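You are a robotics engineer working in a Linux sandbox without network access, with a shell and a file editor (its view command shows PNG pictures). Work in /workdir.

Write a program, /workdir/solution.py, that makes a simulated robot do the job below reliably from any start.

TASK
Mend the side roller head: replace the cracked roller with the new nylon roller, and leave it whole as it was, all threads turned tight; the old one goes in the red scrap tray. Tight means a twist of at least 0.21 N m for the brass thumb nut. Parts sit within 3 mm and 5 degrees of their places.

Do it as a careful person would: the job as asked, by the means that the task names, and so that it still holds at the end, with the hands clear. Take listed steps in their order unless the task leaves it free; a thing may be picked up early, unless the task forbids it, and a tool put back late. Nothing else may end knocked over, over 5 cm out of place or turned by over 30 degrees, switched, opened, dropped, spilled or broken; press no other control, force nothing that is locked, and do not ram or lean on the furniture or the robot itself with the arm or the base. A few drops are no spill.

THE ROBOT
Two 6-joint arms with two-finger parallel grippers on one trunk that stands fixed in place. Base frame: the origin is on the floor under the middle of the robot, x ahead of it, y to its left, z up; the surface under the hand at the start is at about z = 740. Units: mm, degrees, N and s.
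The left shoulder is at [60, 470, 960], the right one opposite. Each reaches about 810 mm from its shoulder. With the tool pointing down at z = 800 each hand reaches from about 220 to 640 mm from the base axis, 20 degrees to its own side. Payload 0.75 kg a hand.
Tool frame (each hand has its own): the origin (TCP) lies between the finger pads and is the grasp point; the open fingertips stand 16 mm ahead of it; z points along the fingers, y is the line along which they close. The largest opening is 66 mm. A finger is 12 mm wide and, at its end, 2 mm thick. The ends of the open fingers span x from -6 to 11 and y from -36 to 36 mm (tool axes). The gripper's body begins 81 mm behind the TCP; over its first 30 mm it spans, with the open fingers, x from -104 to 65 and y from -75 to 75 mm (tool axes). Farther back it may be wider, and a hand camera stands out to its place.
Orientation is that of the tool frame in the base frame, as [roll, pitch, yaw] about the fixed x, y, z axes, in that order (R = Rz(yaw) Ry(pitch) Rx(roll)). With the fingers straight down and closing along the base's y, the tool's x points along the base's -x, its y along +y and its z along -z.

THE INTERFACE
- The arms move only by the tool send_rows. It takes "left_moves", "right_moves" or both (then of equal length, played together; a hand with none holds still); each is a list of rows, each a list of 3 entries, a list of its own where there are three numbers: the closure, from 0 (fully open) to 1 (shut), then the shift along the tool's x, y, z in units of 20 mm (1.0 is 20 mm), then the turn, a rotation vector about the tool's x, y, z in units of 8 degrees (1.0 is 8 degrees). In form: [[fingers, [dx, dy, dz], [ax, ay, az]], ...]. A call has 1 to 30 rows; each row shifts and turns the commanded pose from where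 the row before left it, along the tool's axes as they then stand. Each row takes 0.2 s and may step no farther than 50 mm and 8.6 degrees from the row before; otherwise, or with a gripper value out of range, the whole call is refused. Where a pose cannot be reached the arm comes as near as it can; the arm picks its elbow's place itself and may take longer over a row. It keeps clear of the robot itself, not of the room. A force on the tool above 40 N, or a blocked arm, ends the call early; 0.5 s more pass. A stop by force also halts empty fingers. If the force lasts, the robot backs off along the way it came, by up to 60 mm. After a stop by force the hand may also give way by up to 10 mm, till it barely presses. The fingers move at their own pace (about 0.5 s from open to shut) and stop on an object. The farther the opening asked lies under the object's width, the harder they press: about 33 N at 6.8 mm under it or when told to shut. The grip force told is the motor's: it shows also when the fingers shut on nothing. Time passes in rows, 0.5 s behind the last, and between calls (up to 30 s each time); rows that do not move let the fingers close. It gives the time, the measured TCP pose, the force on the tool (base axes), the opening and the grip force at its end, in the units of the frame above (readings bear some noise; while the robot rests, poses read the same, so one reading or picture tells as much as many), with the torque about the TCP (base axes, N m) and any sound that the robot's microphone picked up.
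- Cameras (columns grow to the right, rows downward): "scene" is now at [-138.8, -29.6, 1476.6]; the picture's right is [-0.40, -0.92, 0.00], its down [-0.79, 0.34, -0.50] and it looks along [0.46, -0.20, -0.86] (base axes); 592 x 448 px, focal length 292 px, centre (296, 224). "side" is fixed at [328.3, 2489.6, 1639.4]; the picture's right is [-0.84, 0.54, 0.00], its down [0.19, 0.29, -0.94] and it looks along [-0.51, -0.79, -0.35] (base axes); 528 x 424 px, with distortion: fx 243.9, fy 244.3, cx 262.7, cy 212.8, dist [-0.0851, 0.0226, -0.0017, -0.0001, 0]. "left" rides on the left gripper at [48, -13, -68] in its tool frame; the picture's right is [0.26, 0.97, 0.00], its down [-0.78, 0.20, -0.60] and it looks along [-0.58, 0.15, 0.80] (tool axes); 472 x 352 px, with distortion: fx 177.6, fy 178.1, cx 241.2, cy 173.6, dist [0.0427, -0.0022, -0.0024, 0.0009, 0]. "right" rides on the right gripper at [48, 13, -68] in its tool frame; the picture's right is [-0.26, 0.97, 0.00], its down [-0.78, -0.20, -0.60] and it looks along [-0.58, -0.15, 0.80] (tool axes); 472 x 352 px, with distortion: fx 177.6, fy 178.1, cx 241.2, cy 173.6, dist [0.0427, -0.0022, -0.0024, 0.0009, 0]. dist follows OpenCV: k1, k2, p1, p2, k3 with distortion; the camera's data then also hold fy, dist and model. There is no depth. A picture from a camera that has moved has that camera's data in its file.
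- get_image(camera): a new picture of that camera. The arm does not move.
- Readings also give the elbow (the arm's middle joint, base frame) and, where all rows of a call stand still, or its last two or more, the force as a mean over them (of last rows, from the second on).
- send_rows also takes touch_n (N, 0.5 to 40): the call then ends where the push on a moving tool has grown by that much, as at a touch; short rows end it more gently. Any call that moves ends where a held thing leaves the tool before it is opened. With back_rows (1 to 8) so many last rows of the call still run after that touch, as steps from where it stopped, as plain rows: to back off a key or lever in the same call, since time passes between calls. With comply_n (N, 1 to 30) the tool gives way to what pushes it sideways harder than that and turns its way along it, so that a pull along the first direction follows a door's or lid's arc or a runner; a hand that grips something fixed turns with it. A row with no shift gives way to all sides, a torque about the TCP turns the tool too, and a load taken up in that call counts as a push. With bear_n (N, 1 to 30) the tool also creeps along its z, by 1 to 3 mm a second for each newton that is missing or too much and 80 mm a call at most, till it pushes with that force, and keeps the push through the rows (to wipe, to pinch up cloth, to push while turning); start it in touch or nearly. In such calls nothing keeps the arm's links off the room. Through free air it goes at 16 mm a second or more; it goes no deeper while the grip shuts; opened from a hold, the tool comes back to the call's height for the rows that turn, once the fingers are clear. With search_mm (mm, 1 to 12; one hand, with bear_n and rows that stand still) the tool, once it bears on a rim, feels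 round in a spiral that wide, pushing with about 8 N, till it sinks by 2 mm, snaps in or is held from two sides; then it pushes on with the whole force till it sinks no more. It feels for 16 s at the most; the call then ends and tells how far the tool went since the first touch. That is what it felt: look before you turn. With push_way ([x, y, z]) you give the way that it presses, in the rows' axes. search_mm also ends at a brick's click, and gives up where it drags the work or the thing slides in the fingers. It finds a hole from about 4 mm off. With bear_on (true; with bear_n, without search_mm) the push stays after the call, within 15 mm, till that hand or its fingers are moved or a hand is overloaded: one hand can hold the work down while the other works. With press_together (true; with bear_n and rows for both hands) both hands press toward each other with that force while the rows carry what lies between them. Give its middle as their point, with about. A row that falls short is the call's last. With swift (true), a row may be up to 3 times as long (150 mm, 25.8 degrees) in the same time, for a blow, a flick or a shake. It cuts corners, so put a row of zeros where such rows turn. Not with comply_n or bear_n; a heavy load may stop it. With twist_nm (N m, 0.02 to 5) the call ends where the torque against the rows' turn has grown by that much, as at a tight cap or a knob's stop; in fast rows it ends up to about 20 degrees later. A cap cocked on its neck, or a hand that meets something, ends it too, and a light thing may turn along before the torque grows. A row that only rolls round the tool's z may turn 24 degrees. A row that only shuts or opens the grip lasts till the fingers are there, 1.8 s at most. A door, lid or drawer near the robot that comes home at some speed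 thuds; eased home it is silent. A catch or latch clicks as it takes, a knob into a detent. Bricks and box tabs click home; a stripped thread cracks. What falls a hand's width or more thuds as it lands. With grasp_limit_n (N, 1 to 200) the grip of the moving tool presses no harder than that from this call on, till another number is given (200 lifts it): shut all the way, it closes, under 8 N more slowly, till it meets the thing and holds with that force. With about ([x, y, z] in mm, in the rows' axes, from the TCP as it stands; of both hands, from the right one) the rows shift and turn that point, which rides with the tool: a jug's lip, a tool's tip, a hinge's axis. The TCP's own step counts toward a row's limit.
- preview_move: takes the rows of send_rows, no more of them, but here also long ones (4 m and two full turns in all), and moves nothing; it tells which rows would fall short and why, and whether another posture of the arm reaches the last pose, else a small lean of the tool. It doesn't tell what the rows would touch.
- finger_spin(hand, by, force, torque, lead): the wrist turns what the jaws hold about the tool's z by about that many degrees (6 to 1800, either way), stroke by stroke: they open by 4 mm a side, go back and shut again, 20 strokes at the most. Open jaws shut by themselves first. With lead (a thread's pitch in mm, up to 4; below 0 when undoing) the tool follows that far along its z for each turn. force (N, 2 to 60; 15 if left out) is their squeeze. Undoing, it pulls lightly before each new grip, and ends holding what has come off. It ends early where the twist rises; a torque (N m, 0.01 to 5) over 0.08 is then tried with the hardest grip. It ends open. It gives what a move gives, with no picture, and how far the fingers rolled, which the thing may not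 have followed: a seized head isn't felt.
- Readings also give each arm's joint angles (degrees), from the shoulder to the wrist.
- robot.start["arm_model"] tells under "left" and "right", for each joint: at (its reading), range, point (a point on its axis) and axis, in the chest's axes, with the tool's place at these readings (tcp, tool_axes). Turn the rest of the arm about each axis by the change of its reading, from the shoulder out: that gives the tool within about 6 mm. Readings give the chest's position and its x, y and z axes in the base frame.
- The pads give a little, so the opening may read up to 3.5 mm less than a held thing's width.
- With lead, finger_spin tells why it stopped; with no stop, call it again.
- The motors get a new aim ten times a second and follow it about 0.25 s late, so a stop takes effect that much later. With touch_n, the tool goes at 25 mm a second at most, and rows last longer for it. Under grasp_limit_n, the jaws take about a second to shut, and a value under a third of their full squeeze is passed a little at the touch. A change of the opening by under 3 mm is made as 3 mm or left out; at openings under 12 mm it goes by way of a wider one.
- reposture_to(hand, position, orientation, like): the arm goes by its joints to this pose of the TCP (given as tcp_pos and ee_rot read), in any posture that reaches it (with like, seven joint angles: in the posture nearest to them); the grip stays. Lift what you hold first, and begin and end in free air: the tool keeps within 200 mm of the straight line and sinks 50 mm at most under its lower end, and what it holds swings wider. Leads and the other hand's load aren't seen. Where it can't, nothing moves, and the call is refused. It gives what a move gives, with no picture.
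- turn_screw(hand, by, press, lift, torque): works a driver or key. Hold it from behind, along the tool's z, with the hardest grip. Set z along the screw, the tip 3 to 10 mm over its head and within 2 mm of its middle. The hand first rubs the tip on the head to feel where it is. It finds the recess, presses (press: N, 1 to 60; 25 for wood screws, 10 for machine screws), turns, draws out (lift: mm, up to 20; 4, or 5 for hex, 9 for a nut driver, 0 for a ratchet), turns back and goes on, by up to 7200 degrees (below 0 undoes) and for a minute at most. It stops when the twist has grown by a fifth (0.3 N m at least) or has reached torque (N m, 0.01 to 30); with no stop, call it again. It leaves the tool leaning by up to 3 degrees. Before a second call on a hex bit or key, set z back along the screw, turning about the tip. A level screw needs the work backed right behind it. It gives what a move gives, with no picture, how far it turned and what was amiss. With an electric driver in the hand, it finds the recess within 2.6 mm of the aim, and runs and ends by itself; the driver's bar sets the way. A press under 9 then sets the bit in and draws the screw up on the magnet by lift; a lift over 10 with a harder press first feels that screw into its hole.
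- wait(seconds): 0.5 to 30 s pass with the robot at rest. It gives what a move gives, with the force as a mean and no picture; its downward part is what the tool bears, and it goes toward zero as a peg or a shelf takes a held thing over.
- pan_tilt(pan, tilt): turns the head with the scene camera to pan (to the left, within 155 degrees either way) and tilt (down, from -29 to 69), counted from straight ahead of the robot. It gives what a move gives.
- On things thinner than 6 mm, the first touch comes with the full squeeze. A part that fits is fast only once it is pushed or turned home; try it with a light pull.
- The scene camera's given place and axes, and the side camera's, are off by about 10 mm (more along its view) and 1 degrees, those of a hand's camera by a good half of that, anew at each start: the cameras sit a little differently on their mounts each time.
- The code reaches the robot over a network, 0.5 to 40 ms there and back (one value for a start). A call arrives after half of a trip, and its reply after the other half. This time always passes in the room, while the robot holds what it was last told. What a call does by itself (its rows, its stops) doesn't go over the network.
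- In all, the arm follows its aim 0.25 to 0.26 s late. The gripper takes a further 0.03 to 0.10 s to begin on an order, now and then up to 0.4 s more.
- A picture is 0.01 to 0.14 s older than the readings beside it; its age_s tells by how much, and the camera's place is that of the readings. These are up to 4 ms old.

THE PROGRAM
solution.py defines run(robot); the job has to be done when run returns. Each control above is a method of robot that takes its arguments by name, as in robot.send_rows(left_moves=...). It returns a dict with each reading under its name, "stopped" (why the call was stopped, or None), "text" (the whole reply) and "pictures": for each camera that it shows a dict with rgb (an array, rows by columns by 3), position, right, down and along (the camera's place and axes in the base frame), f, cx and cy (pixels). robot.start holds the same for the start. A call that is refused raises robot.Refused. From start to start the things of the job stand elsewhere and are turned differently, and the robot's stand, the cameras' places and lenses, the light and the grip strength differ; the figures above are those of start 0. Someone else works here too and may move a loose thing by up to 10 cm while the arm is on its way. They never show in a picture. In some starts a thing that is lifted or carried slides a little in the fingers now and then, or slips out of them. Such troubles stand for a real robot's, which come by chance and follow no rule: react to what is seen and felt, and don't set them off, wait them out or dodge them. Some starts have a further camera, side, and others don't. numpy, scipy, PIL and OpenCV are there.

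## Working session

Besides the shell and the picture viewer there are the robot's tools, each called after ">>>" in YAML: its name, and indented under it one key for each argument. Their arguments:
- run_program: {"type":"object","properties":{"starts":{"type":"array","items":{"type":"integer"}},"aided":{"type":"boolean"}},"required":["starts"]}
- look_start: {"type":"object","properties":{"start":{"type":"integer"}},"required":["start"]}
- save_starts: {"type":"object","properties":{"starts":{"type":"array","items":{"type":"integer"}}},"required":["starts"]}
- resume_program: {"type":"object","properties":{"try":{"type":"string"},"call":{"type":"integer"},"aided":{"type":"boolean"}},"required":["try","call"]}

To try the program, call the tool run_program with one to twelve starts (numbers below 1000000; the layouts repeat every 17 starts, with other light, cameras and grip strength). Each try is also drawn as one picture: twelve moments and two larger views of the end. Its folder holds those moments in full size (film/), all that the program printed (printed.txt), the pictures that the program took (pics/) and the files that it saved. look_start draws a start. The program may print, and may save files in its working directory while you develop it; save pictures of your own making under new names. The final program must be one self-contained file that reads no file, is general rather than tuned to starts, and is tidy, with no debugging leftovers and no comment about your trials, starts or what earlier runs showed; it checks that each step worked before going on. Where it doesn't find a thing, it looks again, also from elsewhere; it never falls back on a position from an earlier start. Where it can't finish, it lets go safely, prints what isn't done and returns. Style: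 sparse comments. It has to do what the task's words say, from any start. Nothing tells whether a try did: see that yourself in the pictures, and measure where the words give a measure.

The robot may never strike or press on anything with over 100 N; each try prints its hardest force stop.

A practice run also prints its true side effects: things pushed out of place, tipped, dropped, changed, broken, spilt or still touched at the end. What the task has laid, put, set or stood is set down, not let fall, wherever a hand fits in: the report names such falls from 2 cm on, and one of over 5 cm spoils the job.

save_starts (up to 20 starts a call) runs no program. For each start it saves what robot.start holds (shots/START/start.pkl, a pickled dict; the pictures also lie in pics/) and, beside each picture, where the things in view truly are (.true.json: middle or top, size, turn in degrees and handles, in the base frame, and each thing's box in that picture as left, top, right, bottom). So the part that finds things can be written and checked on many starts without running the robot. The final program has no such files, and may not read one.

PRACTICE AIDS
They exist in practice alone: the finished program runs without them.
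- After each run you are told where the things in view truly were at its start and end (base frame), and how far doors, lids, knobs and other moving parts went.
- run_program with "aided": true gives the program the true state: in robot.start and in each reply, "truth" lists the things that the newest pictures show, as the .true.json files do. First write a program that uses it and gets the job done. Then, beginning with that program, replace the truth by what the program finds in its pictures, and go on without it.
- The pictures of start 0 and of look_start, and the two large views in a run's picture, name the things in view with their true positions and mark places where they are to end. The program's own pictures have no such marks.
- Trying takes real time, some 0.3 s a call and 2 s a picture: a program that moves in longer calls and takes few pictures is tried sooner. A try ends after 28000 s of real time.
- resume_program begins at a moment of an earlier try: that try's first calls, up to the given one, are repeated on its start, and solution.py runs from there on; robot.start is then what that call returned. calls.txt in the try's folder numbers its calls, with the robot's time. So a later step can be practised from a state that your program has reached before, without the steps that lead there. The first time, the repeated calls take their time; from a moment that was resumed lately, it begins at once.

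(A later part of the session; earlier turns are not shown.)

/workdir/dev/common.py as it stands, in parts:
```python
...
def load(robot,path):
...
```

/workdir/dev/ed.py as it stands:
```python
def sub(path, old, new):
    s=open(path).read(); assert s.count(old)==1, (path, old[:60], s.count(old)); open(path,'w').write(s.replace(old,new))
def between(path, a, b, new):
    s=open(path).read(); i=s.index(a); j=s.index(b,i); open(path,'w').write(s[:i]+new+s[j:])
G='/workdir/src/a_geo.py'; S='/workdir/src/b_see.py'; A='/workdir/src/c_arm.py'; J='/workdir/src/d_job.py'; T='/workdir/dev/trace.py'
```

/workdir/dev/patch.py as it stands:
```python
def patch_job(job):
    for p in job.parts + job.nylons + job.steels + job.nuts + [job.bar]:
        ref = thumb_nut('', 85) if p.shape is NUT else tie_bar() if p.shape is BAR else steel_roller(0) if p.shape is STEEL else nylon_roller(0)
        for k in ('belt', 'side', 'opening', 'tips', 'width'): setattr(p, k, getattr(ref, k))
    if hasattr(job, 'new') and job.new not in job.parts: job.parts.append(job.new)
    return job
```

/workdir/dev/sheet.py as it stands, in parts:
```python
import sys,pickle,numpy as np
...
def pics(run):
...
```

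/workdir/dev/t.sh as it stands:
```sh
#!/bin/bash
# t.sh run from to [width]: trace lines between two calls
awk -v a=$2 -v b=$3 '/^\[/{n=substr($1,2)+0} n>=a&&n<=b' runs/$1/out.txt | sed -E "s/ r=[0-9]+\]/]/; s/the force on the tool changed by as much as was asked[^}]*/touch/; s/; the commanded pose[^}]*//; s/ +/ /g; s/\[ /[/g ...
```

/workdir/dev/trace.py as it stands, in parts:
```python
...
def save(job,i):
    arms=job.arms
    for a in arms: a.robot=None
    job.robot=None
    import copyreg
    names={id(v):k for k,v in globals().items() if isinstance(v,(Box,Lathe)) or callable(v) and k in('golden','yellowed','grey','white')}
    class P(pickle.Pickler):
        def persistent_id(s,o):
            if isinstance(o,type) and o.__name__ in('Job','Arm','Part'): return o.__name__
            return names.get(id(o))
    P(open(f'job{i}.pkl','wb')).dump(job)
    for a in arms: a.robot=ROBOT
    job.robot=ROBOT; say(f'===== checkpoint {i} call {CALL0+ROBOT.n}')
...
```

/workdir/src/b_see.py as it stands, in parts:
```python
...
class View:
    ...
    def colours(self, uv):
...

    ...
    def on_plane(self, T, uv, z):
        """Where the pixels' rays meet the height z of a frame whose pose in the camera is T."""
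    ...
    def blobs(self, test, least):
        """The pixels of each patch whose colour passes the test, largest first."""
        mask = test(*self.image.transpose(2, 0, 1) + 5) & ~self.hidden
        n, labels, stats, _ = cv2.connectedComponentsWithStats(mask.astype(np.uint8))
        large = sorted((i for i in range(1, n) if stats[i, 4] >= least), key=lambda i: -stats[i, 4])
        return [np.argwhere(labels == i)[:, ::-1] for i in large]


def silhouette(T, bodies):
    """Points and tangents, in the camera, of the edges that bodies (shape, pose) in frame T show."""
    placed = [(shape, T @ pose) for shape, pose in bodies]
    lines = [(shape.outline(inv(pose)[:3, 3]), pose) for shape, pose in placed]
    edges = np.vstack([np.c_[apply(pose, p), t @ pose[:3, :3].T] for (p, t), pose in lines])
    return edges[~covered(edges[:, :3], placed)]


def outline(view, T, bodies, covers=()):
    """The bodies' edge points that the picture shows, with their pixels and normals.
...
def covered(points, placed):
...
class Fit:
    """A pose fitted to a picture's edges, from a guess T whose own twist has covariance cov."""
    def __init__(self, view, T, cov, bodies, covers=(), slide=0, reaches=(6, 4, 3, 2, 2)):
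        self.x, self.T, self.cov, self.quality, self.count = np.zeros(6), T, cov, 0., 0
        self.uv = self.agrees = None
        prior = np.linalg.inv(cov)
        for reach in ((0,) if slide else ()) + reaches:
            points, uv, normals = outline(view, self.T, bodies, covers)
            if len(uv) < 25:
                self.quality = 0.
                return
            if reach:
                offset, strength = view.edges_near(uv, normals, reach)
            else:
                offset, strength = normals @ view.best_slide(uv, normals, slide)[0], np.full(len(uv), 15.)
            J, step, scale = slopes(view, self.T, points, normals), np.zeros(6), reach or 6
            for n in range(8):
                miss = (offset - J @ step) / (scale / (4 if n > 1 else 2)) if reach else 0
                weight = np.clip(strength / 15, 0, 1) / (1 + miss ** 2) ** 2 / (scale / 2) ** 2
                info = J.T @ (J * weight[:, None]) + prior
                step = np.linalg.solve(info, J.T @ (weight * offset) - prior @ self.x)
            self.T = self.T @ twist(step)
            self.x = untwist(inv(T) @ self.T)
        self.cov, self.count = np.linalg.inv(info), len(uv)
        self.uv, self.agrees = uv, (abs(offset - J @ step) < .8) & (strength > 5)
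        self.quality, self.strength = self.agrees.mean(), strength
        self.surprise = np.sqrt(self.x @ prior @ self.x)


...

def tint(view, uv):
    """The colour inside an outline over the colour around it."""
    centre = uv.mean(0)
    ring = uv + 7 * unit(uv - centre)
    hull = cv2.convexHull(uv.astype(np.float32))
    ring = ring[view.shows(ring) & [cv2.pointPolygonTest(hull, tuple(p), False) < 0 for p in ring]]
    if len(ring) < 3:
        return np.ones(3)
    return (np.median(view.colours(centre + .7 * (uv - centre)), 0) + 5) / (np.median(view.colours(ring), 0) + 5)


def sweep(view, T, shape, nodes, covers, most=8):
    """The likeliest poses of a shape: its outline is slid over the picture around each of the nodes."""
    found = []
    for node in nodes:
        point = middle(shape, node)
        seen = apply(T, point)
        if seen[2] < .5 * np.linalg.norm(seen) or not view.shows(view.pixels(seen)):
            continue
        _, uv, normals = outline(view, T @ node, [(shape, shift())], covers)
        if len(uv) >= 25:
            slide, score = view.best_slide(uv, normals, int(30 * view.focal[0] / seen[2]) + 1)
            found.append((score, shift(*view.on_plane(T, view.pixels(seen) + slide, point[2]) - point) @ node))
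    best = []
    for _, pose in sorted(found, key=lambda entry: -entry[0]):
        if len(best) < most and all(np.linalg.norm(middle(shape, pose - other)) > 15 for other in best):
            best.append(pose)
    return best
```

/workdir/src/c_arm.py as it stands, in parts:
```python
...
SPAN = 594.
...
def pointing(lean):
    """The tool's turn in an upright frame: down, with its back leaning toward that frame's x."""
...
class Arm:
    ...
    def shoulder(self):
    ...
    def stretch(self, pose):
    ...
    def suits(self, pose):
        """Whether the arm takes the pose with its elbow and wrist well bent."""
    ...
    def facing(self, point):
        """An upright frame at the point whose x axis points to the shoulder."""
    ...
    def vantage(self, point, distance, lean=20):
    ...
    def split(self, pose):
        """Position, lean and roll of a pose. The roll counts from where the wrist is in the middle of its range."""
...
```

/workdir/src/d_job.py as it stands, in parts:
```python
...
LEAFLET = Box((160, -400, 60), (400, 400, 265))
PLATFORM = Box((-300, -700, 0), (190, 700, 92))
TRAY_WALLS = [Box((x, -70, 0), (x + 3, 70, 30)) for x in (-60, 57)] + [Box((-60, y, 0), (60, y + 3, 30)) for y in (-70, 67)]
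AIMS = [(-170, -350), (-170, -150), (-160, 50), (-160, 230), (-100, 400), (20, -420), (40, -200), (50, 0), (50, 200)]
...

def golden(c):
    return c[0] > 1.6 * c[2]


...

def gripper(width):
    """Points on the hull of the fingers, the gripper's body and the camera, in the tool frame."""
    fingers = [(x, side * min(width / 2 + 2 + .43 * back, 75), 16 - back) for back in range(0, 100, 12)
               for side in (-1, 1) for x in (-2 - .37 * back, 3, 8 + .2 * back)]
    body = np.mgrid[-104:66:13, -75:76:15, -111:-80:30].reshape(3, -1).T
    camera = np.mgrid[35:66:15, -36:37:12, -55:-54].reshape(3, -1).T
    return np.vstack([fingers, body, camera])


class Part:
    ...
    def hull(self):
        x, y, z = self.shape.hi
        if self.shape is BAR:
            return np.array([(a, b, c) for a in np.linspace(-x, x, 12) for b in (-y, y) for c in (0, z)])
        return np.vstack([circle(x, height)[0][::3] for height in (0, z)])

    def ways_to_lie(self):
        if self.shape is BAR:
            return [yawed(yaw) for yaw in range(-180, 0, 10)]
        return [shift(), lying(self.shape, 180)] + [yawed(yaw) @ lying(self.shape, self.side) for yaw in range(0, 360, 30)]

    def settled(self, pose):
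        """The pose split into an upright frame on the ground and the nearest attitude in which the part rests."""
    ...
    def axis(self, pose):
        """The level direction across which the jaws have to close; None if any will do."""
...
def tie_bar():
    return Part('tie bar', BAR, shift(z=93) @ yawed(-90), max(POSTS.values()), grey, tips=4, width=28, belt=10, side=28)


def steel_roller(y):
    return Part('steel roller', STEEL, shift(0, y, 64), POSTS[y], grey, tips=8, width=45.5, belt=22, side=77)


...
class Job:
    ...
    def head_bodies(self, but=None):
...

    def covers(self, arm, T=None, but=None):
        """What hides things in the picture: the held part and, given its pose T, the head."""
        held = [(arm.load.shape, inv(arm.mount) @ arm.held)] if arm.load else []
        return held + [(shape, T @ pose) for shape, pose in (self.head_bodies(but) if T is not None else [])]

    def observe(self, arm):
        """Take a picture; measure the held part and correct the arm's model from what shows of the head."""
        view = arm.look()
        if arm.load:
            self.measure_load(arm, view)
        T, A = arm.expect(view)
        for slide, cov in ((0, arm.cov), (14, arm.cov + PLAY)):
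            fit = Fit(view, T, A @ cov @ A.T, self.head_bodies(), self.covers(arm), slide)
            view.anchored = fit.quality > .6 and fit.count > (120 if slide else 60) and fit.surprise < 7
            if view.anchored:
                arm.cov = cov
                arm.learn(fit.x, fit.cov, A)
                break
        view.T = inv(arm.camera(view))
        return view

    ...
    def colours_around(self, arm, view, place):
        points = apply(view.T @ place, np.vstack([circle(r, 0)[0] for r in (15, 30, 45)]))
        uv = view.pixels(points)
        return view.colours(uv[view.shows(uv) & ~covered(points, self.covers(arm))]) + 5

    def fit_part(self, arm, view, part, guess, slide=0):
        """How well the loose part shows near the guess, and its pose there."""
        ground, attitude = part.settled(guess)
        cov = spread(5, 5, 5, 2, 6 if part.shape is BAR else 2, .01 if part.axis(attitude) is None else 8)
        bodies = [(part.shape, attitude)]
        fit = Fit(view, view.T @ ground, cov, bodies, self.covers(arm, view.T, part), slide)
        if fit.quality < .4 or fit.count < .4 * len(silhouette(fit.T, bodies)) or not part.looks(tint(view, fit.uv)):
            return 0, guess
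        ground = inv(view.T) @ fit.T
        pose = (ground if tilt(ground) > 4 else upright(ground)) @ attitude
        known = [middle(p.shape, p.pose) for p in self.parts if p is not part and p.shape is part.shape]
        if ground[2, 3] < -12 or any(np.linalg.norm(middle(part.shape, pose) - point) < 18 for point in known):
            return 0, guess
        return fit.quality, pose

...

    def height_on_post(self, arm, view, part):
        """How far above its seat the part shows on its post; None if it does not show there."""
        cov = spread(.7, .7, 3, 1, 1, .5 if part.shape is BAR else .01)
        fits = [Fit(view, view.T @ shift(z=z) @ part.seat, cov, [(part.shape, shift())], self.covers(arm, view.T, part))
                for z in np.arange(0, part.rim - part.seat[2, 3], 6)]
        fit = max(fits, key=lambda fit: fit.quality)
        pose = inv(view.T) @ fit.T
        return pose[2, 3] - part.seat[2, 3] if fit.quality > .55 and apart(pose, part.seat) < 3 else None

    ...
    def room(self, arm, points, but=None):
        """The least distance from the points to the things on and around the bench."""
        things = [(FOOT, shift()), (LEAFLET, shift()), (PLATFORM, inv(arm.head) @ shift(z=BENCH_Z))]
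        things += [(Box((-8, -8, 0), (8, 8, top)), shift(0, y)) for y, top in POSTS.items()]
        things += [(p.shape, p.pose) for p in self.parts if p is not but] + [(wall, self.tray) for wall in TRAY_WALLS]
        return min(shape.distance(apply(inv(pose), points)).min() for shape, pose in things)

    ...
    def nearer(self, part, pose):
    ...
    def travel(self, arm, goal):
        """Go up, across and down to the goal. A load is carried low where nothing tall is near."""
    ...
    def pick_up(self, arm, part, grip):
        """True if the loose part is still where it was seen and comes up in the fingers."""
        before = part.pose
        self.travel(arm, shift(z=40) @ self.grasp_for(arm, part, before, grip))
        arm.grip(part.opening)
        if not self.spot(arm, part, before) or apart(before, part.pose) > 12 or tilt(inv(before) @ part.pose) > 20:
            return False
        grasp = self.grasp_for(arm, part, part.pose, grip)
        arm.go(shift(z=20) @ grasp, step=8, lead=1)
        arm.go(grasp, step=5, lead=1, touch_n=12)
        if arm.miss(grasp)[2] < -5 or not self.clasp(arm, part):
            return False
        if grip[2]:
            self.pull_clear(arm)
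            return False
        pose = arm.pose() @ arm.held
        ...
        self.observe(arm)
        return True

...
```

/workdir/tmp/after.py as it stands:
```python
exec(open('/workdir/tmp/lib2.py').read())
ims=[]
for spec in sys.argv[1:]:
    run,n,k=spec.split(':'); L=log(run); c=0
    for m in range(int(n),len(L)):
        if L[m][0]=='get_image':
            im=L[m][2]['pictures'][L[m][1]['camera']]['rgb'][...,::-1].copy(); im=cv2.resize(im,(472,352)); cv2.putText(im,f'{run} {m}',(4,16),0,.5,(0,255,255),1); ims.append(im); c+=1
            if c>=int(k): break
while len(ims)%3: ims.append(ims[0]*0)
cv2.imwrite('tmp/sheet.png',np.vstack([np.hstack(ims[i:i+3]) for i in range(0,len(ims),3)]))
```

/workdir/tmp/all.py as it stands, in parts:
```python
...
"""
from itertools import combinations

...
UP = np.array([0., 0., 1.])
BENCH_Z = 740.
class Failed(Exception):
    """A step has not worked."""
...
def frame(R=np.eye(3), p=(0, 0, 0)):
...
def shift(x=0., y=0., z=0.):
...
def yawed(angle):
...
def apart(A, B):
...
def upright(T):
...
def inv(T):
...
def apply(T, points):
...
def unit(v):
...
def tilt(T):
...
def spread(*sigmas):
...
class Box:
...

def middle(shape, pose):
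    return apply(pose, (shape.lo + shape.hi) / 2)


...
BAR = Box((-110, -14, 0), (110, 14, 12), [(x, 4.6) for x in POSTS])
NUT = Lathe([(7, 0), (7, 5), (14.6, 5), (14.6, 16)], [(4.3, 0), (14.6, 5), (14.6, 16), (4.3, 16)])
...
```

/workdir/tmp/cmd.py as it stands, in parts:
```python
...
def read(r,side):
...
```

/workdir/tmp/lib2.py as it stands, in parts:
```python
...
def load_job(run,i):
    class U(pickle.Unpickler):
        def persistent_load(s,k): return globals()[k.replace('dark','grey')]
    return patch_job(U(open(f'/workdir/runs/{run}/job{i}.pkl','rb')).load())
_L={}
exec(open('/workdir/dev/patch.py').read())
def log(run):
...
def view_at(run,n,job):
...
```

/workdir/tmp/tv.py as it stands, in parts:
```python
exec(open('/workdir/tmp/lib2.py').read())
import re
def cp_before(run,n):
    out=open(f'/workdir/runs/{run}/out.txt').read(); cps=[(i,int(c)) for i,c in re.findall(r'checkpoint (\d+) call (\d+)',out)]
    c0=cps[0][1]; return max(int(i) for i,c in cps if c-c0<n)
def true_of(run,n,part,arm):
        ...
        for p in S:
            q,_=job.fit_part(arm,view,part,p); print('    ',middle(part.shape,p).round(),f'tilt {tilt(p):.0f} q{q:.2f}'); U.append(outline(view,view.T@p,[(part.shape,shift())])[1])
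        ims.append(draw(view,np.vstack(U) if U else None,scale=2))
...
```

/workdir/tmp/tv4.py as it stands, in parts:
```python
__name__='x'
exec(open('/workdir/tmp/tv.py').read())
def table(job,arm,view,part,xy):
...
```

View /workdir/tmp/sheet.png

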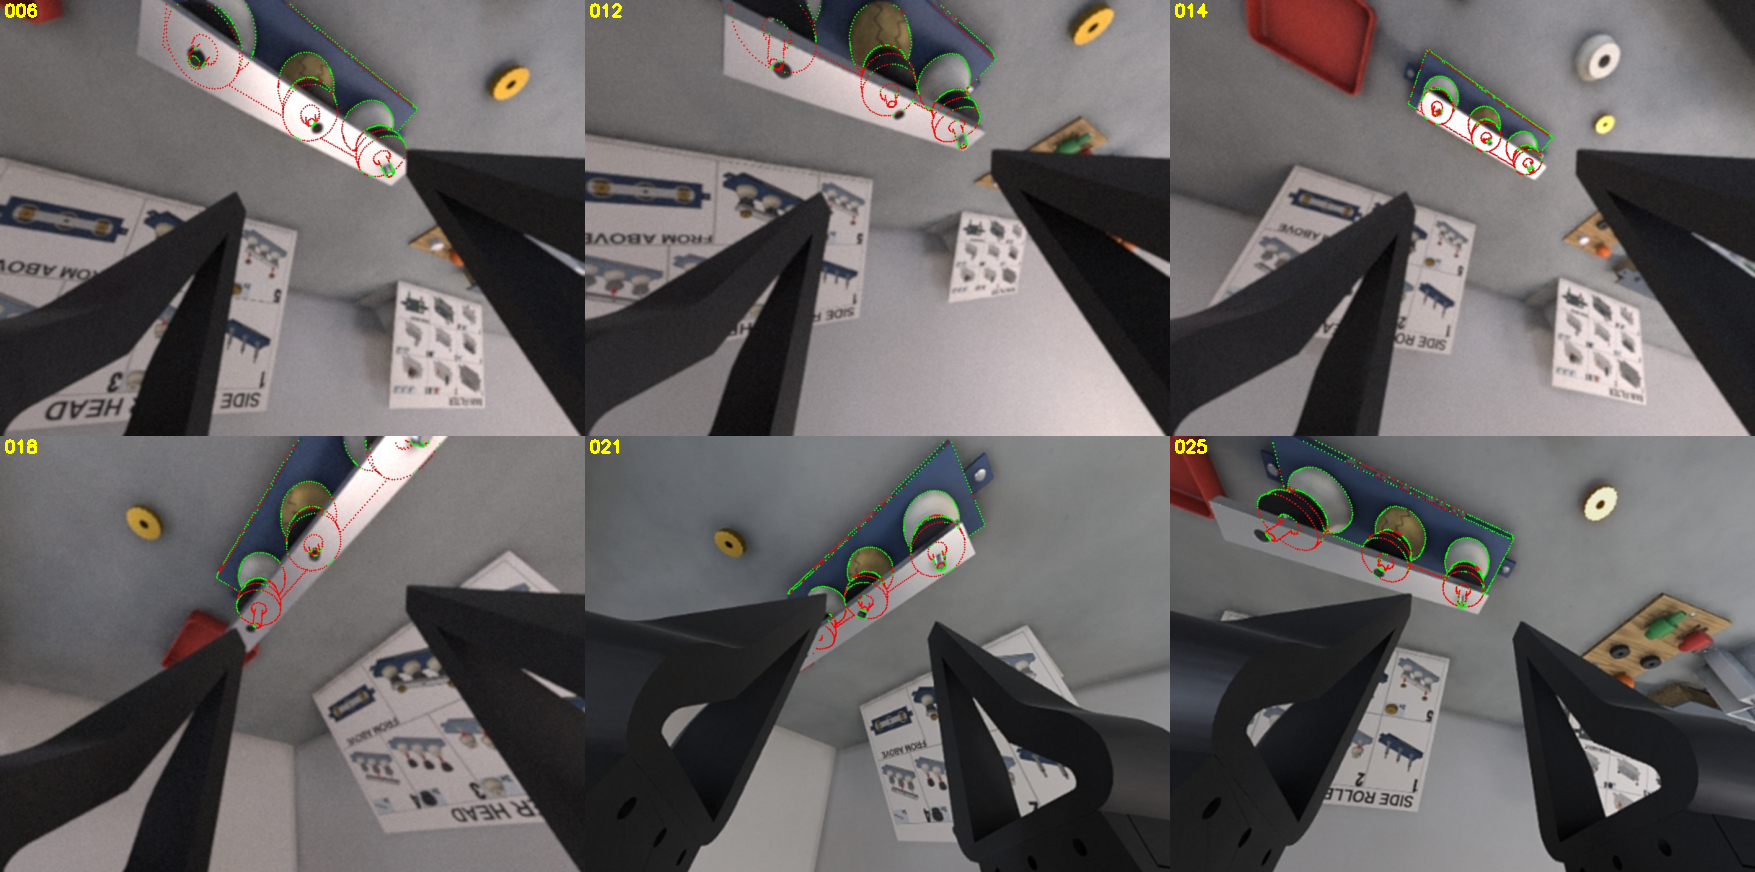

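```bash
cd /workdir && python - <<'EOF'
exec(open('/workdir/dev/ed.py').read())
sub(S,"        self.quality, self.strength = self.agrees.mean(), strength\n","        self.quality, self.evidence = self.agrees.mean(), (self.agrees * np.minimum(strength, 60) - 5).sum()\n")
sub(S,"""def silhouette(T, bodies):""","""def silhouette(T, bodies):""")
sub(S,"""        return [np.argwhere(labels == i)[:, ::-1] for i in large]
""","""        return [np.argwhere(labels == i)[:, ::-1] for i in large]

    def lines(self):
        \"\"\"The ends of the picture's long straight edges.\"\"\"
        edges = cv2.Canny(self.image.astype(np.uint8), 20, 50) * ~self.hidden
        found = cv2.HoughLinesP(edges, 1, np.pi / 360, 25, minLineLength=30, maxLineGap=5)
        return [] if found is None else found.reshape(-1, 2, 2)
""")
sub(S,"def sweep(view, T, shape, nodes, covers, most=8):","def sweep(view, T, shape, nodes, covers, most=16):")
sub(S,"""        _, uv, normals = outline(view, T @ node, [(shape, shift())], covers)
        if len(uv) >= 25:
""","""        bodies = [(shape, shift())]
        _, uv, normals = outline(view, T @ node, bodies, covers)
        if len(uv) > .4 * len(silhouette(T @ node, bodies)):
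""")
sub(J,"PLATFORM = Box((-300, -700, 0), (190, 700, 92))","PLATFORM = Box((-300, -700, 50), (190, 700, 92))")
sub(J,"width=28, belt=10, side=28)","width=28, belt=10, side=180)")
sub(J,"""        if self.shape is BAR:
            return [yawed(yaw) for yaw in range(-180, 0, 10)]
        return [shift(), lying""","""        return [shift(), lying""")
between(J,"    def covers(self, arm","    def observe",'''    def loose_bodies(self, arm, but=None):
        parts = [(p.shape, p.pose) for p in self.parts if not p.on_head and p not in (but, arm.load)]
        return parts + [(PLATFORM, inv(arm.head) @ shift(z=BENCH_Z))]

    def covers(self, arm, T, part=None):
        """What may hide the part, or else the head, in a picture that has the head at pose T."""
        bodies = self.loose_bodies(arm, part) + (self.head_bodies(part) if part else [])
        held = [(arm.load.shape, inv(arm.mount) @ arm.held)] if arm.load else []
        return held + [(shape, T @ pose) for shape, pose in bodies]

''')
sub(J,"self.head_bodies(), self.covers(arm), slide)","self.head_bodies(), self.covers(arm, T), slide)")
sub(J,"~covered(points, self.covers(arm))","~covered(points, self.covers(arm, view.T))")
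between(J,"    def fit_part(self","    def height_on_post",'''    def fit_part(self, arm, view, part, guess, slide):
        """How strongly the loose part shows near the guess, and its pose there."""
        ground = part.settled(guess)[0]
        cov = spread(5, 5, 5, 2, 8 if part.shape is BAR else 2, .01 if part.axis(guess) is None else 8)
        bodies = [(part.shape, inv(ground) @ guess)]
        fit = Fit(view, view.T @ ground, cov, bodies, self.covers(arm, view.T, part), slide)
        if (fit.quality < (.6 if tilt(guess) < 45 else .45) or fit.count < .4 * len(silhouette(fit.T, bodies))
                or not part.looks(tint(view, fit.uv))):
            return 0, guess
        pose = inv(view.T) @ fit.T @ inv(ground) @ guess
        ground, attitude = part.settled(pose)
        if abs(tilt(attitude) - tilt(pose)) < 4:
            pose = ground @ attitude
        return (fit.evidence, pose) if self.may_lie(arm, part, pose) else (0, guess)

    def may_lie(self, arm, part, pose):
        """Whether the part would rest on something there, and not in the place of another of its kind."""
        hull = apply(pose, part.hull())
        others = [middle(p.shape, p.pose - pose) for p in self.parts if p is not part and p.shape is part.shape]
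        rests = hull[:, 2].min() < 12 and part.settled(pose)[0][2, 3] < 14 or self.room(arm, hull, part) < 14
        return rests and hull[:, 2].min() > -14 and all(np.linalg.norm(way) > 18 for way in others)

    def fit_any_way(self, arm, view, part, guess, slide=18):
        """As fit_part, but a roller or nut may turn out to lie in another way than guessed."""
        ground = part.settled(guess)[0]
        guesses = [guess] + ([] if part.shape is BAR else [ground @ way for way in part.ways_to_lie()])
        return max((self.fit_part(arm, view, part, pose, slide) for pose in guesses), key=lambda fit: fit[0])

    def spot(self, arm, part, guess, fit):
        """Take a picture from close by. True if the part shows near the guess."""
        evidence, pose = fit(arm, self.observe(arm), part, guess, 18)
        if evidence > 400:
            part.pose = pose
        return evidence > 400

    def bar_poses(self, view):
        """Poses for the bar along the picture's straight edges: on the bench, on the head or leaning on it."""
        for ends in view.lines():
            for heights in ((12, 12), (117, 117), (110, 130), (130, 110), (12, 110), (110, 12), (12, 45), (45, 12)):
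                a, b = view.on_plane(view.T, ends, np.array(heights)[:, None])
                x, length = unit(b - a), np.linalg.norm(b - a)
                y = unit(np.cross(UP, x))
                if 60 < length < 250:
                    for along in np.unique([110, length / 2, length - 110]):
                        yield frame(np.c_[x, y, np.cross(x, y)], a + along * x) @ shift(z=-12)

    def sightings(self, arm, part):
        """Take a picture from afar. Gives the poses where the part seems to lie, on the bench or on the head."""
        view = self.observe(arm)
        if part.shape is BAR:
            nodes = [pose for pose in self.bar_poses(view) if self.may_lie(arm, part, pose)]
        else:
            places = [shift(x, y) for x in range(-300, 251, 50) for y in range(-600, 501, 50)]
            places += [shift(0, y, z) for y in range(-100, 101, 50) for z in (16, 64, 105)]
            nodes = [place @ way for place in places for way in part.ways_to_lie()]
        nodes = [pose for pose in nodes if apart(pose, inv(view.T)) < 380]
        fits = [self.fit_any_way(arm, view, part, guess, 6)
                for guess in sweep(view, view.T, part.shape, nodes, self.covers(arm, view.T, part))]
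        return [pose for evidence, pose in sorted(fits, key=lambda fit: -fit[0]) if evidence > 400]

    def viewpoint(self, arm, part, pose):
        """A hand, this one if it can, and its pose for a close, slanting and open view of the part."""
        point, near = middle(part.shape, pose), 140 if part.shape is BAR else 85
        ways = product(self.arms, (near, near + 50, near + 120), (20, 10, 0, -20, -35), range(-120, 121, 20))
        for hand, far, lean, yaw in sorted(ways, key=lambda w: 60 * (w[0] is not arm) + w[1] / 2 - w[2] + abs(w[3]) / 3):
            tool = hand.facing(point) @ yawed(yaw) @ pointing(lean) @ shift(z=-far)
            T = inv(tool @ hand.mount)
            if (hand.stretch(tool) > 300 and self.room(hand, apply(tool, gripper(66))) > 20 and hand.suits(tool)
                    and covered(apply(T @ pose, part.hull()), self.covers(hand, T, part)).mean() < .3):
                return hand, tool
        return arm, arm.vantage(point, 250, 3)

    def locate(self, arm, part):
        """Look closely at the loose part's last place, then all around, and closely at whatever may be it."""
        last = part.pose[:2, 3]
        guesses, ruled_out = [part.pose], []
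        aims = [last + 50 * unit(arm.shoulder()[:2] - last)] + sorted(AIMS, key=lambda aim: np.hypot(*aim - last))
        while guesses or aims:
            if guesses:
                hand, tool = self.viewpoint(arm, part, guesses[0])
                self.travel(hand, tool)
                if self.spot(hand, part, guesses.pop(0), self.fit_any_way):
                    return
            else:
                point = np.r_[aims.pop(0), 0]
                hand = arm if arm.stretch(arm.facing(point) @ pointing(20)) < SPAN else self.nearer(part, shift(*point))
                self.travel(hand, hand.vantage(point, 270, 3))
                guesses = [pose for pose in self.sightings(hand, part)
                           if sum(apart(pose, other) < 20 for other in ruled_out) < 2][:3]
                ruled_out += guesses
        raise Failed(f'the {part.name} is not to be seen')

''')
sub(J,"if not self.spot(arm, part, before) or apart(before, part.pose) > 12 or tilt(inv(before) @ part.pose) > 20:","if not self.spot(arm, part, before, self.fit_part) or apart(before, part.pose) > 12:")
sub(J,"""(LEAFLET, shift()), (PLATFORM, inv(arm.head) @ shift(z=BENCH_Z))]
""","""(LEAFLET, shift()), (PLATFORM, inv(arm.head) @ shift(z=BENCH_Z))]
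""")
sub(G,"from itertools import combinations","from itertools import combinations, product")
sub(G,"""def middle(shape, pose):
    return apply(pose, (shape.lo + shape.hi) / 2)""","""def middle(shape, pose):
    return apply(pose, (shape.lo + shape.hi) / 2)""")
sub('/workdir/tmp/tv.py',"q,_=job.fit_part(arm,view,part,p);","q,_=job.fit_part(arm,view,part,p,0);")
sub('/workdir/tmp/tv.py',"q{q:.2f}","e{q:.0f}")
sub('/workdir/tmp/tv.py',"if c-c0<n)","if c-c0<n or c==c0)")
EOF
python tmp/tv.py 025_start3:64 026_start14:155,169 026_start5:224,226,230 028_start5:8,13 029_start3:6,12,14,23,25 026_start3:157
```

```text
025_start3 64 left thumb nut 13.7s eye [-75. 150. 218.] anch True true []
     [-14. 189.   9.] tilt 180 e1909
026_start14 155 right thumb nut 14.8s eye [-213. -195.  335.] anch True true [(array([-92., 222.,   7.]), 0), (array([-177., -159.,    9.]), 180)]
     [  66. -213.   15.] tilt 90 e1930
     [-184. -163.   10.] tilt 180 e1996
     [ -16. -215.   12.] tilt 90 e0
026_start14 169 right thumb nut 13.9s eye [-195. -173.  223.] anch True true [(array([-93., 221.,   8.]), 0), (array([-131.,  -76.,    9.]), 0)]
     [-135.  -80.   11.] tilt 0 e4243
     [-133.  -86.   19.] tilt 90 e2092
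     [  65. -217.   17.] tilt 90 e1305
026_start5 224 steel roller 18.6s eye [-238.  -55.  216.] anch True true []
     [ -8. -81.  43.] tilt 77 e1999
     [-255.   -1.   12.] tilt 180 e1672
     [-49. -11.  80.] tilt 77 e1615
026_start5 226 steel roller 18.0s eye [-256.  -79.  327.] anch True true []
     [-255.   -3.   17.] tilt 180 e3195
     [ -10. -112.   36.] tilt 77 e1645
     [  12. -268.   19.] tilt 180 e0
026_start5 230 steel roller 20.4s eye [-275. -179.  332.] anch True true []
     [   8. -275.   33.] tilt 77 e1972
     [  -7. -121.   35.] tilt 77 e1531
     [-255.  -17.   19.] tilt 77 e0
     [ -14. -120.   42.] tilt 77 e0
     [  -6. -206.   21.] tilt 77 e529
028_start5 8 steel roller 20.1s eye [-299.  -64.  346.] anch True true []
     [-255.   -3.   17.] tilt 180 e3026
     [-29. 117.  17.] tilt 77 e1852
     [ -46. -268.   26.] tilt 77 e1082
     [  5. -32.  23.] tilt 77 e1174
     [  17. -262.   23.] tilt 77 e752
028_start5 13 steel roller 14.4s eye [-309.  167.  344.] anch True true []
     [-258.    3.   14.] tilt 0 e1441
     [  8. 117.  19.] tilt 77 e976
029_start3 6 tie bar 6.8s eye [-61. -56. 280.] anch False true [(array([ -6.,  -0., 115.]), 8)]
     [ 327. -208.   60.] tilt 30 e10535
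     [ -3.   1. 113.] tilt 9 e9760
     [ 184. -146.   66.] tilt 41 e5949
     [ 168. -127.   78.] tilt 41 e3619
029_start3 12 tie bar 4.6s eye [-97. -94. 258.] anch False true [(array([ -6.,  -0., 115.]), 8)]
     [ 321. -207.   66.] tilt 25 e10922
     [ 289. -203.   53.] tilt 28 e5974
     [154. -26.  66.] tilt 36 e6524
     [ 275. -207.   61.] tilt 28 e6224
     [ 178. -176.   61.] tilt 36 e3445
     [ 172. -194.   74.] tilt 34 e713
     [ 193. -193.   58.] tilt 34 e409
029_start3 14 tie bar 5.6s eye [-97. -93. 440.] anch False true [(array([ -6.,  -0., 115.]), 8)]
     [ -1.   2. 110.] tilt 6 e11057
     [ 299. -205.   74.] tilt 34 e6995
     [-28. -16.   7.] tilt 0 e1000
029_start3 23 tie bar 3.0s eye [-113.  133.  362.] anch False true [(array([-14.,   0., 115.]), 8)]
     [ -4.   1. 113.] tilt 9 e8637
     [ -3.   5. 112.] tilt 0 e8555
     [243. 120. 111.] tilt 0 e3651
029_start3 25 tie bar 5.3s eye [-142.   54.  305.] anch False true [(array([-14.,   0., 115.]), 8)]
     [ -4.   1. 112.] tilt 8 e10071
     [ -2.  -0. 110.] tilt 9 e10065
     [ -8. -83. 125.] tilt 8 e5810
     [158.  49.  67.] tilt 35 e6812
026_start3 157 tie bar 4.5s eye [-131. -128.  218.] anch False true [(array([ -6.,  -0., 115.]), 8)]
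     [163. -78.  49.] tilt 28 e8028
     [ 172. -153.   49.] tilt 29 e5226
     [ 166. -140.   51.] tilt 28 e7817
     [164. -97.  50.] tilt 29 e7887
     [  96. -184.  140.] tilt 18 e5274
     [ 160. -198.  120.] tilt 18 e7659
     [ 171. -186.   51.] tilt 29 e5071
```

View /workdir/tmp/sheet.png

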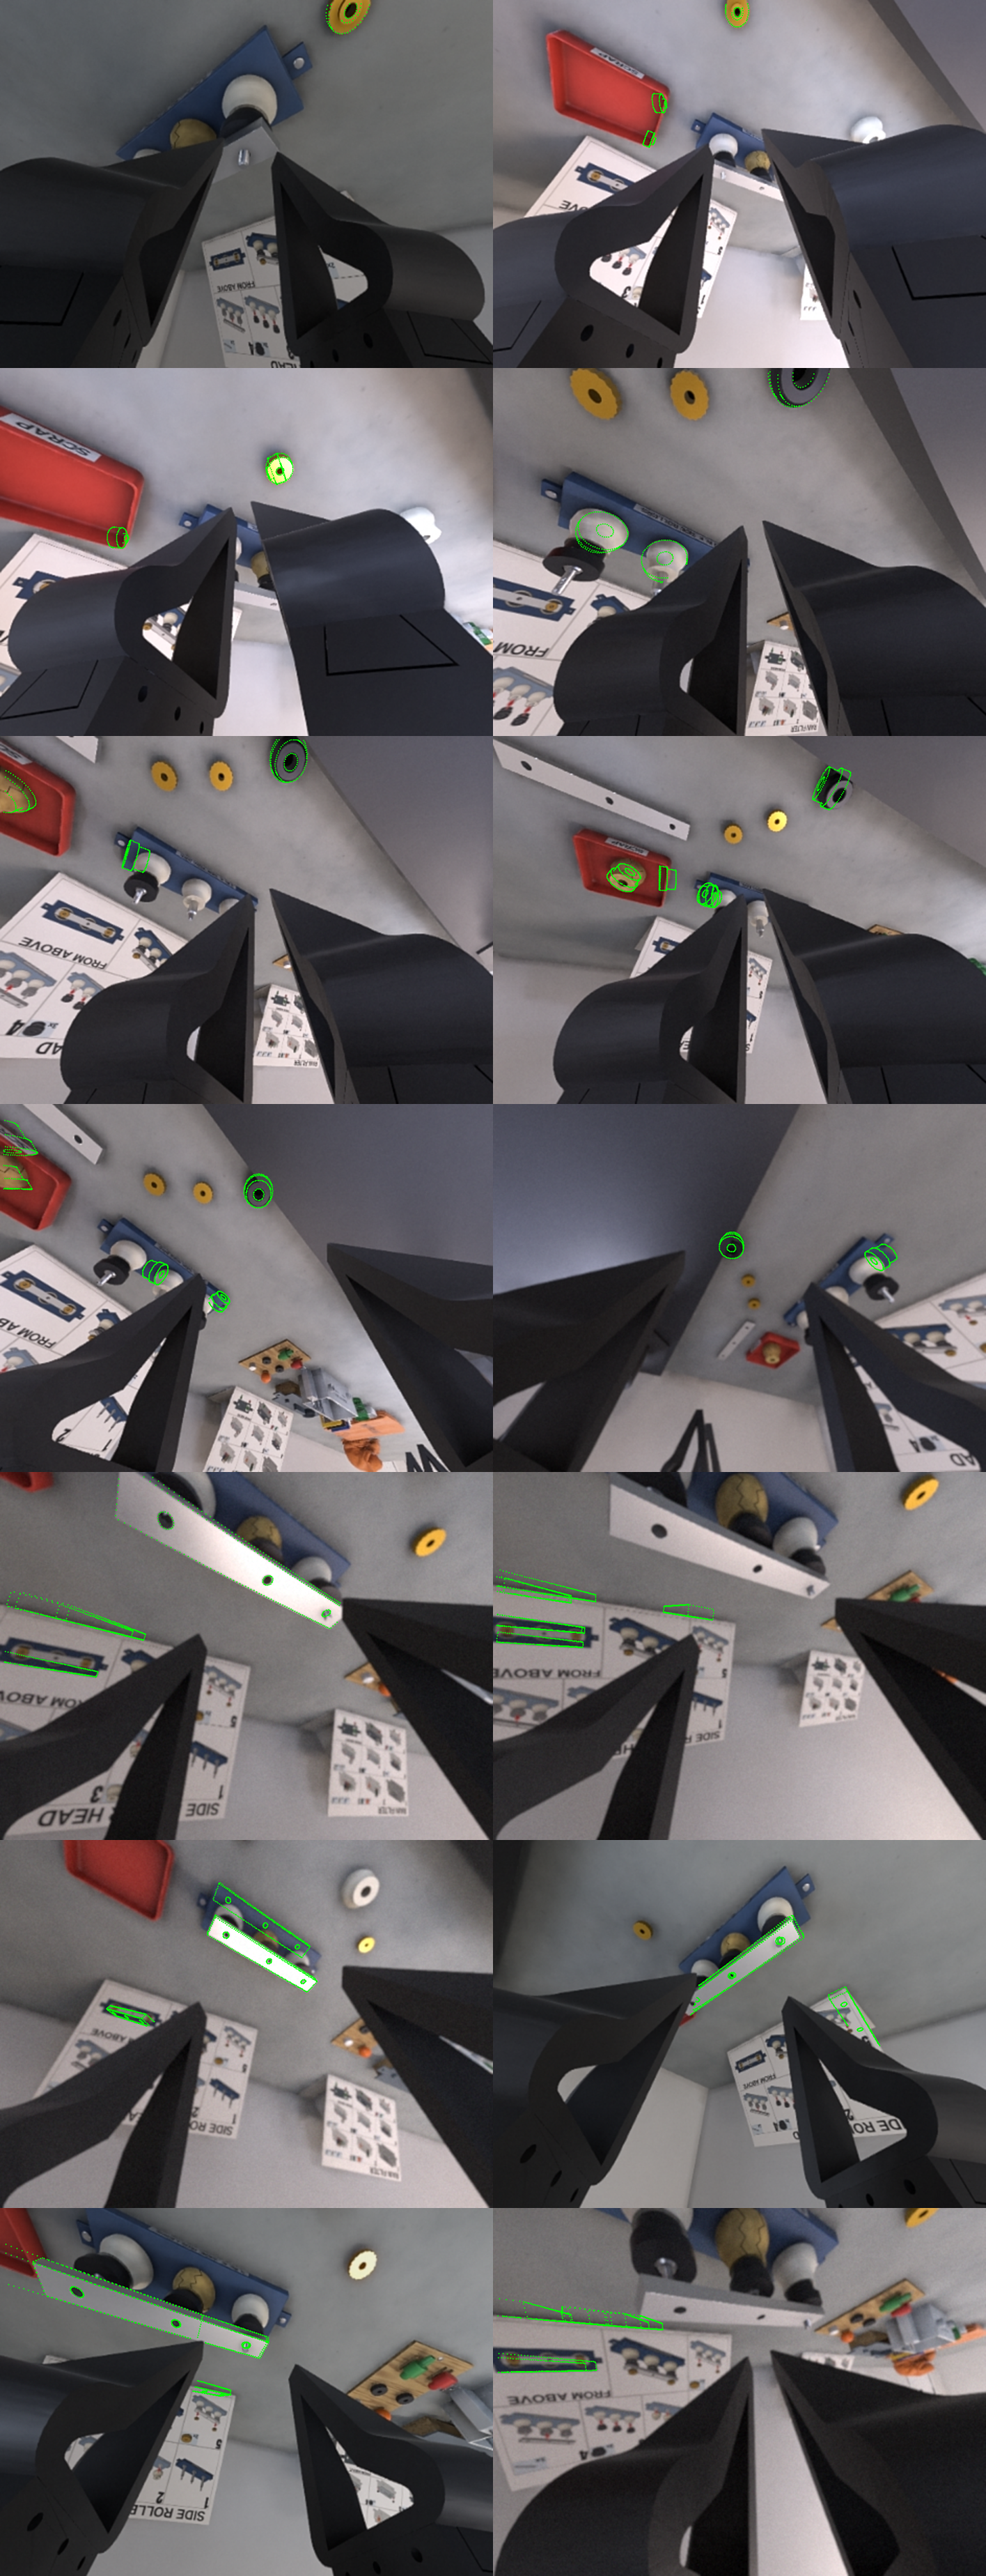

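```bash
cd /workdir && python - <<'EOF'
exec(open('/workdir/dev/ed.py').read())
between(S,"def tint(view, uv)","def sweep",'''def tints(view, uv):
    """The colours inside an outline over the colour around it."""
    hull = cv2.convexHull(uv.astype(np.float32))[:, 0]
    centre = (hull.max(0) + hull.min(0)) / 2
    ring = hull + 7 * unit(hull - centre)
    inside = np.vstack([centre + share * (hull - centre) for share in (.55, .7, .85)])
    return (view.colours(inside) + 5) / (np.median(view.colours(ring), 0) + 5)


''')
between(J,"def golden(c)","def gripper",'''def golden(r, g, b):
    return g > 1.5 * b


def yellowed(r, g, b):
    return g > 1.15 * b


def grey(r, g, b):
    return (r < 1.3 * b) & (b < 1.3 * r)


def dark(r, g, b):
    return (r < .7) & (b < .8)


def white(r, g, b):
    return (r > 1.08) & (b > 1.08)


''')
sub(J,"or not part.looks(tint(view, fit.uv))):","or part.looks(*tints(view, fit.uv).T).mean() < .3):")
sub(J,"POSTS[y], grey, tips=8","POSTS[y], dark, tips=8")
sub(J,"""        return rests and hull[:, 2].min() > -14 and all(np.linalg.norm(way) > 18 for way in others)""",
"""        return rests and hull[:, 2].min() > -14 and pose[0, 3] < 150 and all(np.linalg.norm(way) > 18 for way in others)""")
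sub('/workdir/dev/patch.py',"    if hasattr(job, 'new')","    for p in job.steels: p.looks = dark\n    if hasattr(job, 'new')")
sub(T,"return globals()[k.replace('dark','grey')]","return globals()[k]")
sub(T,"'grey','white')","'grey','white','dark')")
sub('/workdir/tmp/lib2.py',"k.replace('dark','grey')","k")
EOF
cat > tmp/tv5.py <<'EOF'
__name__='x'
exec(open('/workdir/tmp/tv.py').read())
R={}
for run in sys.argv[1:]:
    out=open(f'/workdir/runs/{run}/out.txt').read()
    for n,side,name,p in re.findall(r'\[(\d+) t.*spot (\w) view\S* (.*?) \d+ -> True \[(.*?)\]',out):
        n=int(n); job=load_job(run,max(1,cp_before(run,n))); part=next(q for q in job.parts if q.name==name and (q.shape in(NUT,BAR) or q is job.steel or q is job.new or q is job.old)); part.on_head=False
        for a in job.arms: a.load=None
        arm,_=view_at(run,n,job); view=job.observe(arm); xy=np.array(p.split(),float)[:2]; eye=inv(view.T)[:3,3]-[*xy,8]
        g=shift(*xy)@(upright(part.pose)[:3,:3] is None or frame(upright(part.pose)[:3,:3]))
        f=Fit(view,view.T@g,spread(5,5,5,2,2,8 if part.shape is BAR else .01),[(part.shape,shift())],(),10)
        if f.uv is None: continue
        R.setdefault(name.split()[-2 if 'roller' in name else -1],[]).append((part.looks(*tints(view,f.uv).T).mean(),f.quality,f.evidence,job.fit_part(arm,view,part,g,18)[0],run[4:],n))
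    _L.clear()
for k,v in R.items():
    print(k,len(v)); 
    for j in range(4): print('   ',[(round(float(x[j]),2),*x[4:]) for x in sorted(v,key=lambda x:x[j])[:4]])
EOF
python tmp/tv5.py $(cd runs; ls -d 026* 025* 021*)
```

```text
nylon 104
    [(0.57, 'start5', 213), (0.58, 'start5', 210), (0.58, 'start5', 182), (0.58, 'start15', 191)]
    [(0.82, 'start10', 32), (0.84, 'start10', 32), (0.85, 'start5', 24), (0.85, 'start1', 24)]
    [(3175.73, 'start4', 31), (3387.77, 'start15', 188), (3594.77, 'start1', 24), (3835.03, 'start1', 24)]
    [(0.0, 'start6', 24), (0.0, 'start6', 26), (0.0, 'start6', 29), (3175.73, 'start4', 31)]
steel 53
    [(0.08, 'start0', 206), (0.22, 'start0', 195), (0.28, 'start0', 190), (0.3, 'start8', 190)]
    [(0.68, 'start5', 256), (0.74, 'start0', 190), (0.75, 'start6', 283), (0.75, 'start8', 193)]
    [(1463.55, 'start6', 283), (1468.22, 'start6', 286), (1621.66, 'start0', 198), (1864.66, 'start5', 256)]
    [(0.0, 'start0', 190), (0.0, 'start0', 195), (0.0, 'start0', 206), (1463.55, 'start6', 283)]
bar 57
    [(0.0, 'start12', 145), (1.0, 'start1', 308), (1.0, 'start1', 313), (1.0, 'start1', 318)]
    [(0.7, 'start20', 254), (0.71, 'start6', 319), (0.71, 'start2', 264), (0.72, 'start6', 309)]
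    [(7473.96, 'start3', 233), (7592.7, 'start6', 319), (7838.07, 'start6', 324), (8141.69, 'start6', 329)]
    [(0.0, 'start12', 145), (7473.9, 'start3', 233), (7647.87, 'start6', 319), (7746.51, 'start6', 324)]
nut 88
    [(0.43, 'start18', 270), (0.51, 'start0', 262), (0.52, 'start11', 276), (0.55, 'start14', 172)]
    [(0.71, 'start3', 64), (0.72, 'start7', 108), (0.74, 'start7', 373), (0.76, 'start3', 257)]
    [(635.99, 'start3', 67), (876.63, 'start3', 333), (888.29, 'start9', 317), (890.91, 'start7', 108)]
    [(635.99, 'start3', 67), (876.63, 'start3', 333), (888.29, 'start9', 317), (890.91, 'start7', 108)]
```

```bash
cd /workdir && python tmp/after.py 025_start0:190:1 025_start0:195:1 025_start0:206:1 025_start8:190:1 026_start12:145:1 021_start6:26:1; dev/t.sh 021_start6 24 26 | grep spot;  dev/t.sh 026_start12 129 150 170| grep -E "spot|FAIL"
```

```text
[24 t=26] spot L view new nylon roller 300 -> True [165.3 174.3 0.9] part q0.88 n174 x[-1.1 1.3 0.9 -0. -0.4 0.] | part q0.68 n44 x[0.2 5.7 -1.4 -0. -0.1 0.] | part q0.56 n172 x[-4.1 -1. -2.2 -0.1 -0.
[26 t=30] spot L view(free) new nylon roller 250 -> True [166.4 174.1 -0.] part q0.89 n171 x[1.2 -0.2 -0. -0.1 -0.6 0.]
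[129 t=231] FAILED TRY: the tie bar has slipped out of the fingers
[134 t=236] spot R view tie bar 250 -> True [-81.3 -70. 1.] part q0.75 n293 x[0.5 -0.3 1. 0.6 -0.1 1.4] | part q0.48 n95 x[0.9 -3.2 -1.9 -0. 0.1 -0.9] | part q0.48 n75 x[
[137 t=252] spot R view tie bar 0 -> True [-81.5 -71.9 0.6] part q0.95 n318 x[1.9 -0.2 0.6 0.5 -0.3 -0.2]
[145 t=264] spot R view tie bar 250 -> True [-61. -75.9 1.] part q0.74 n275 x[-2.8 1.4 1. 0.7 0.1 0.3]
[148 t=269] spot R view tie bar 0 -> True [-61. -78.9 0.9] part q0.97 n241 x[2.9 -0.2 0.9 0.3 -0.3 -0.3]
```

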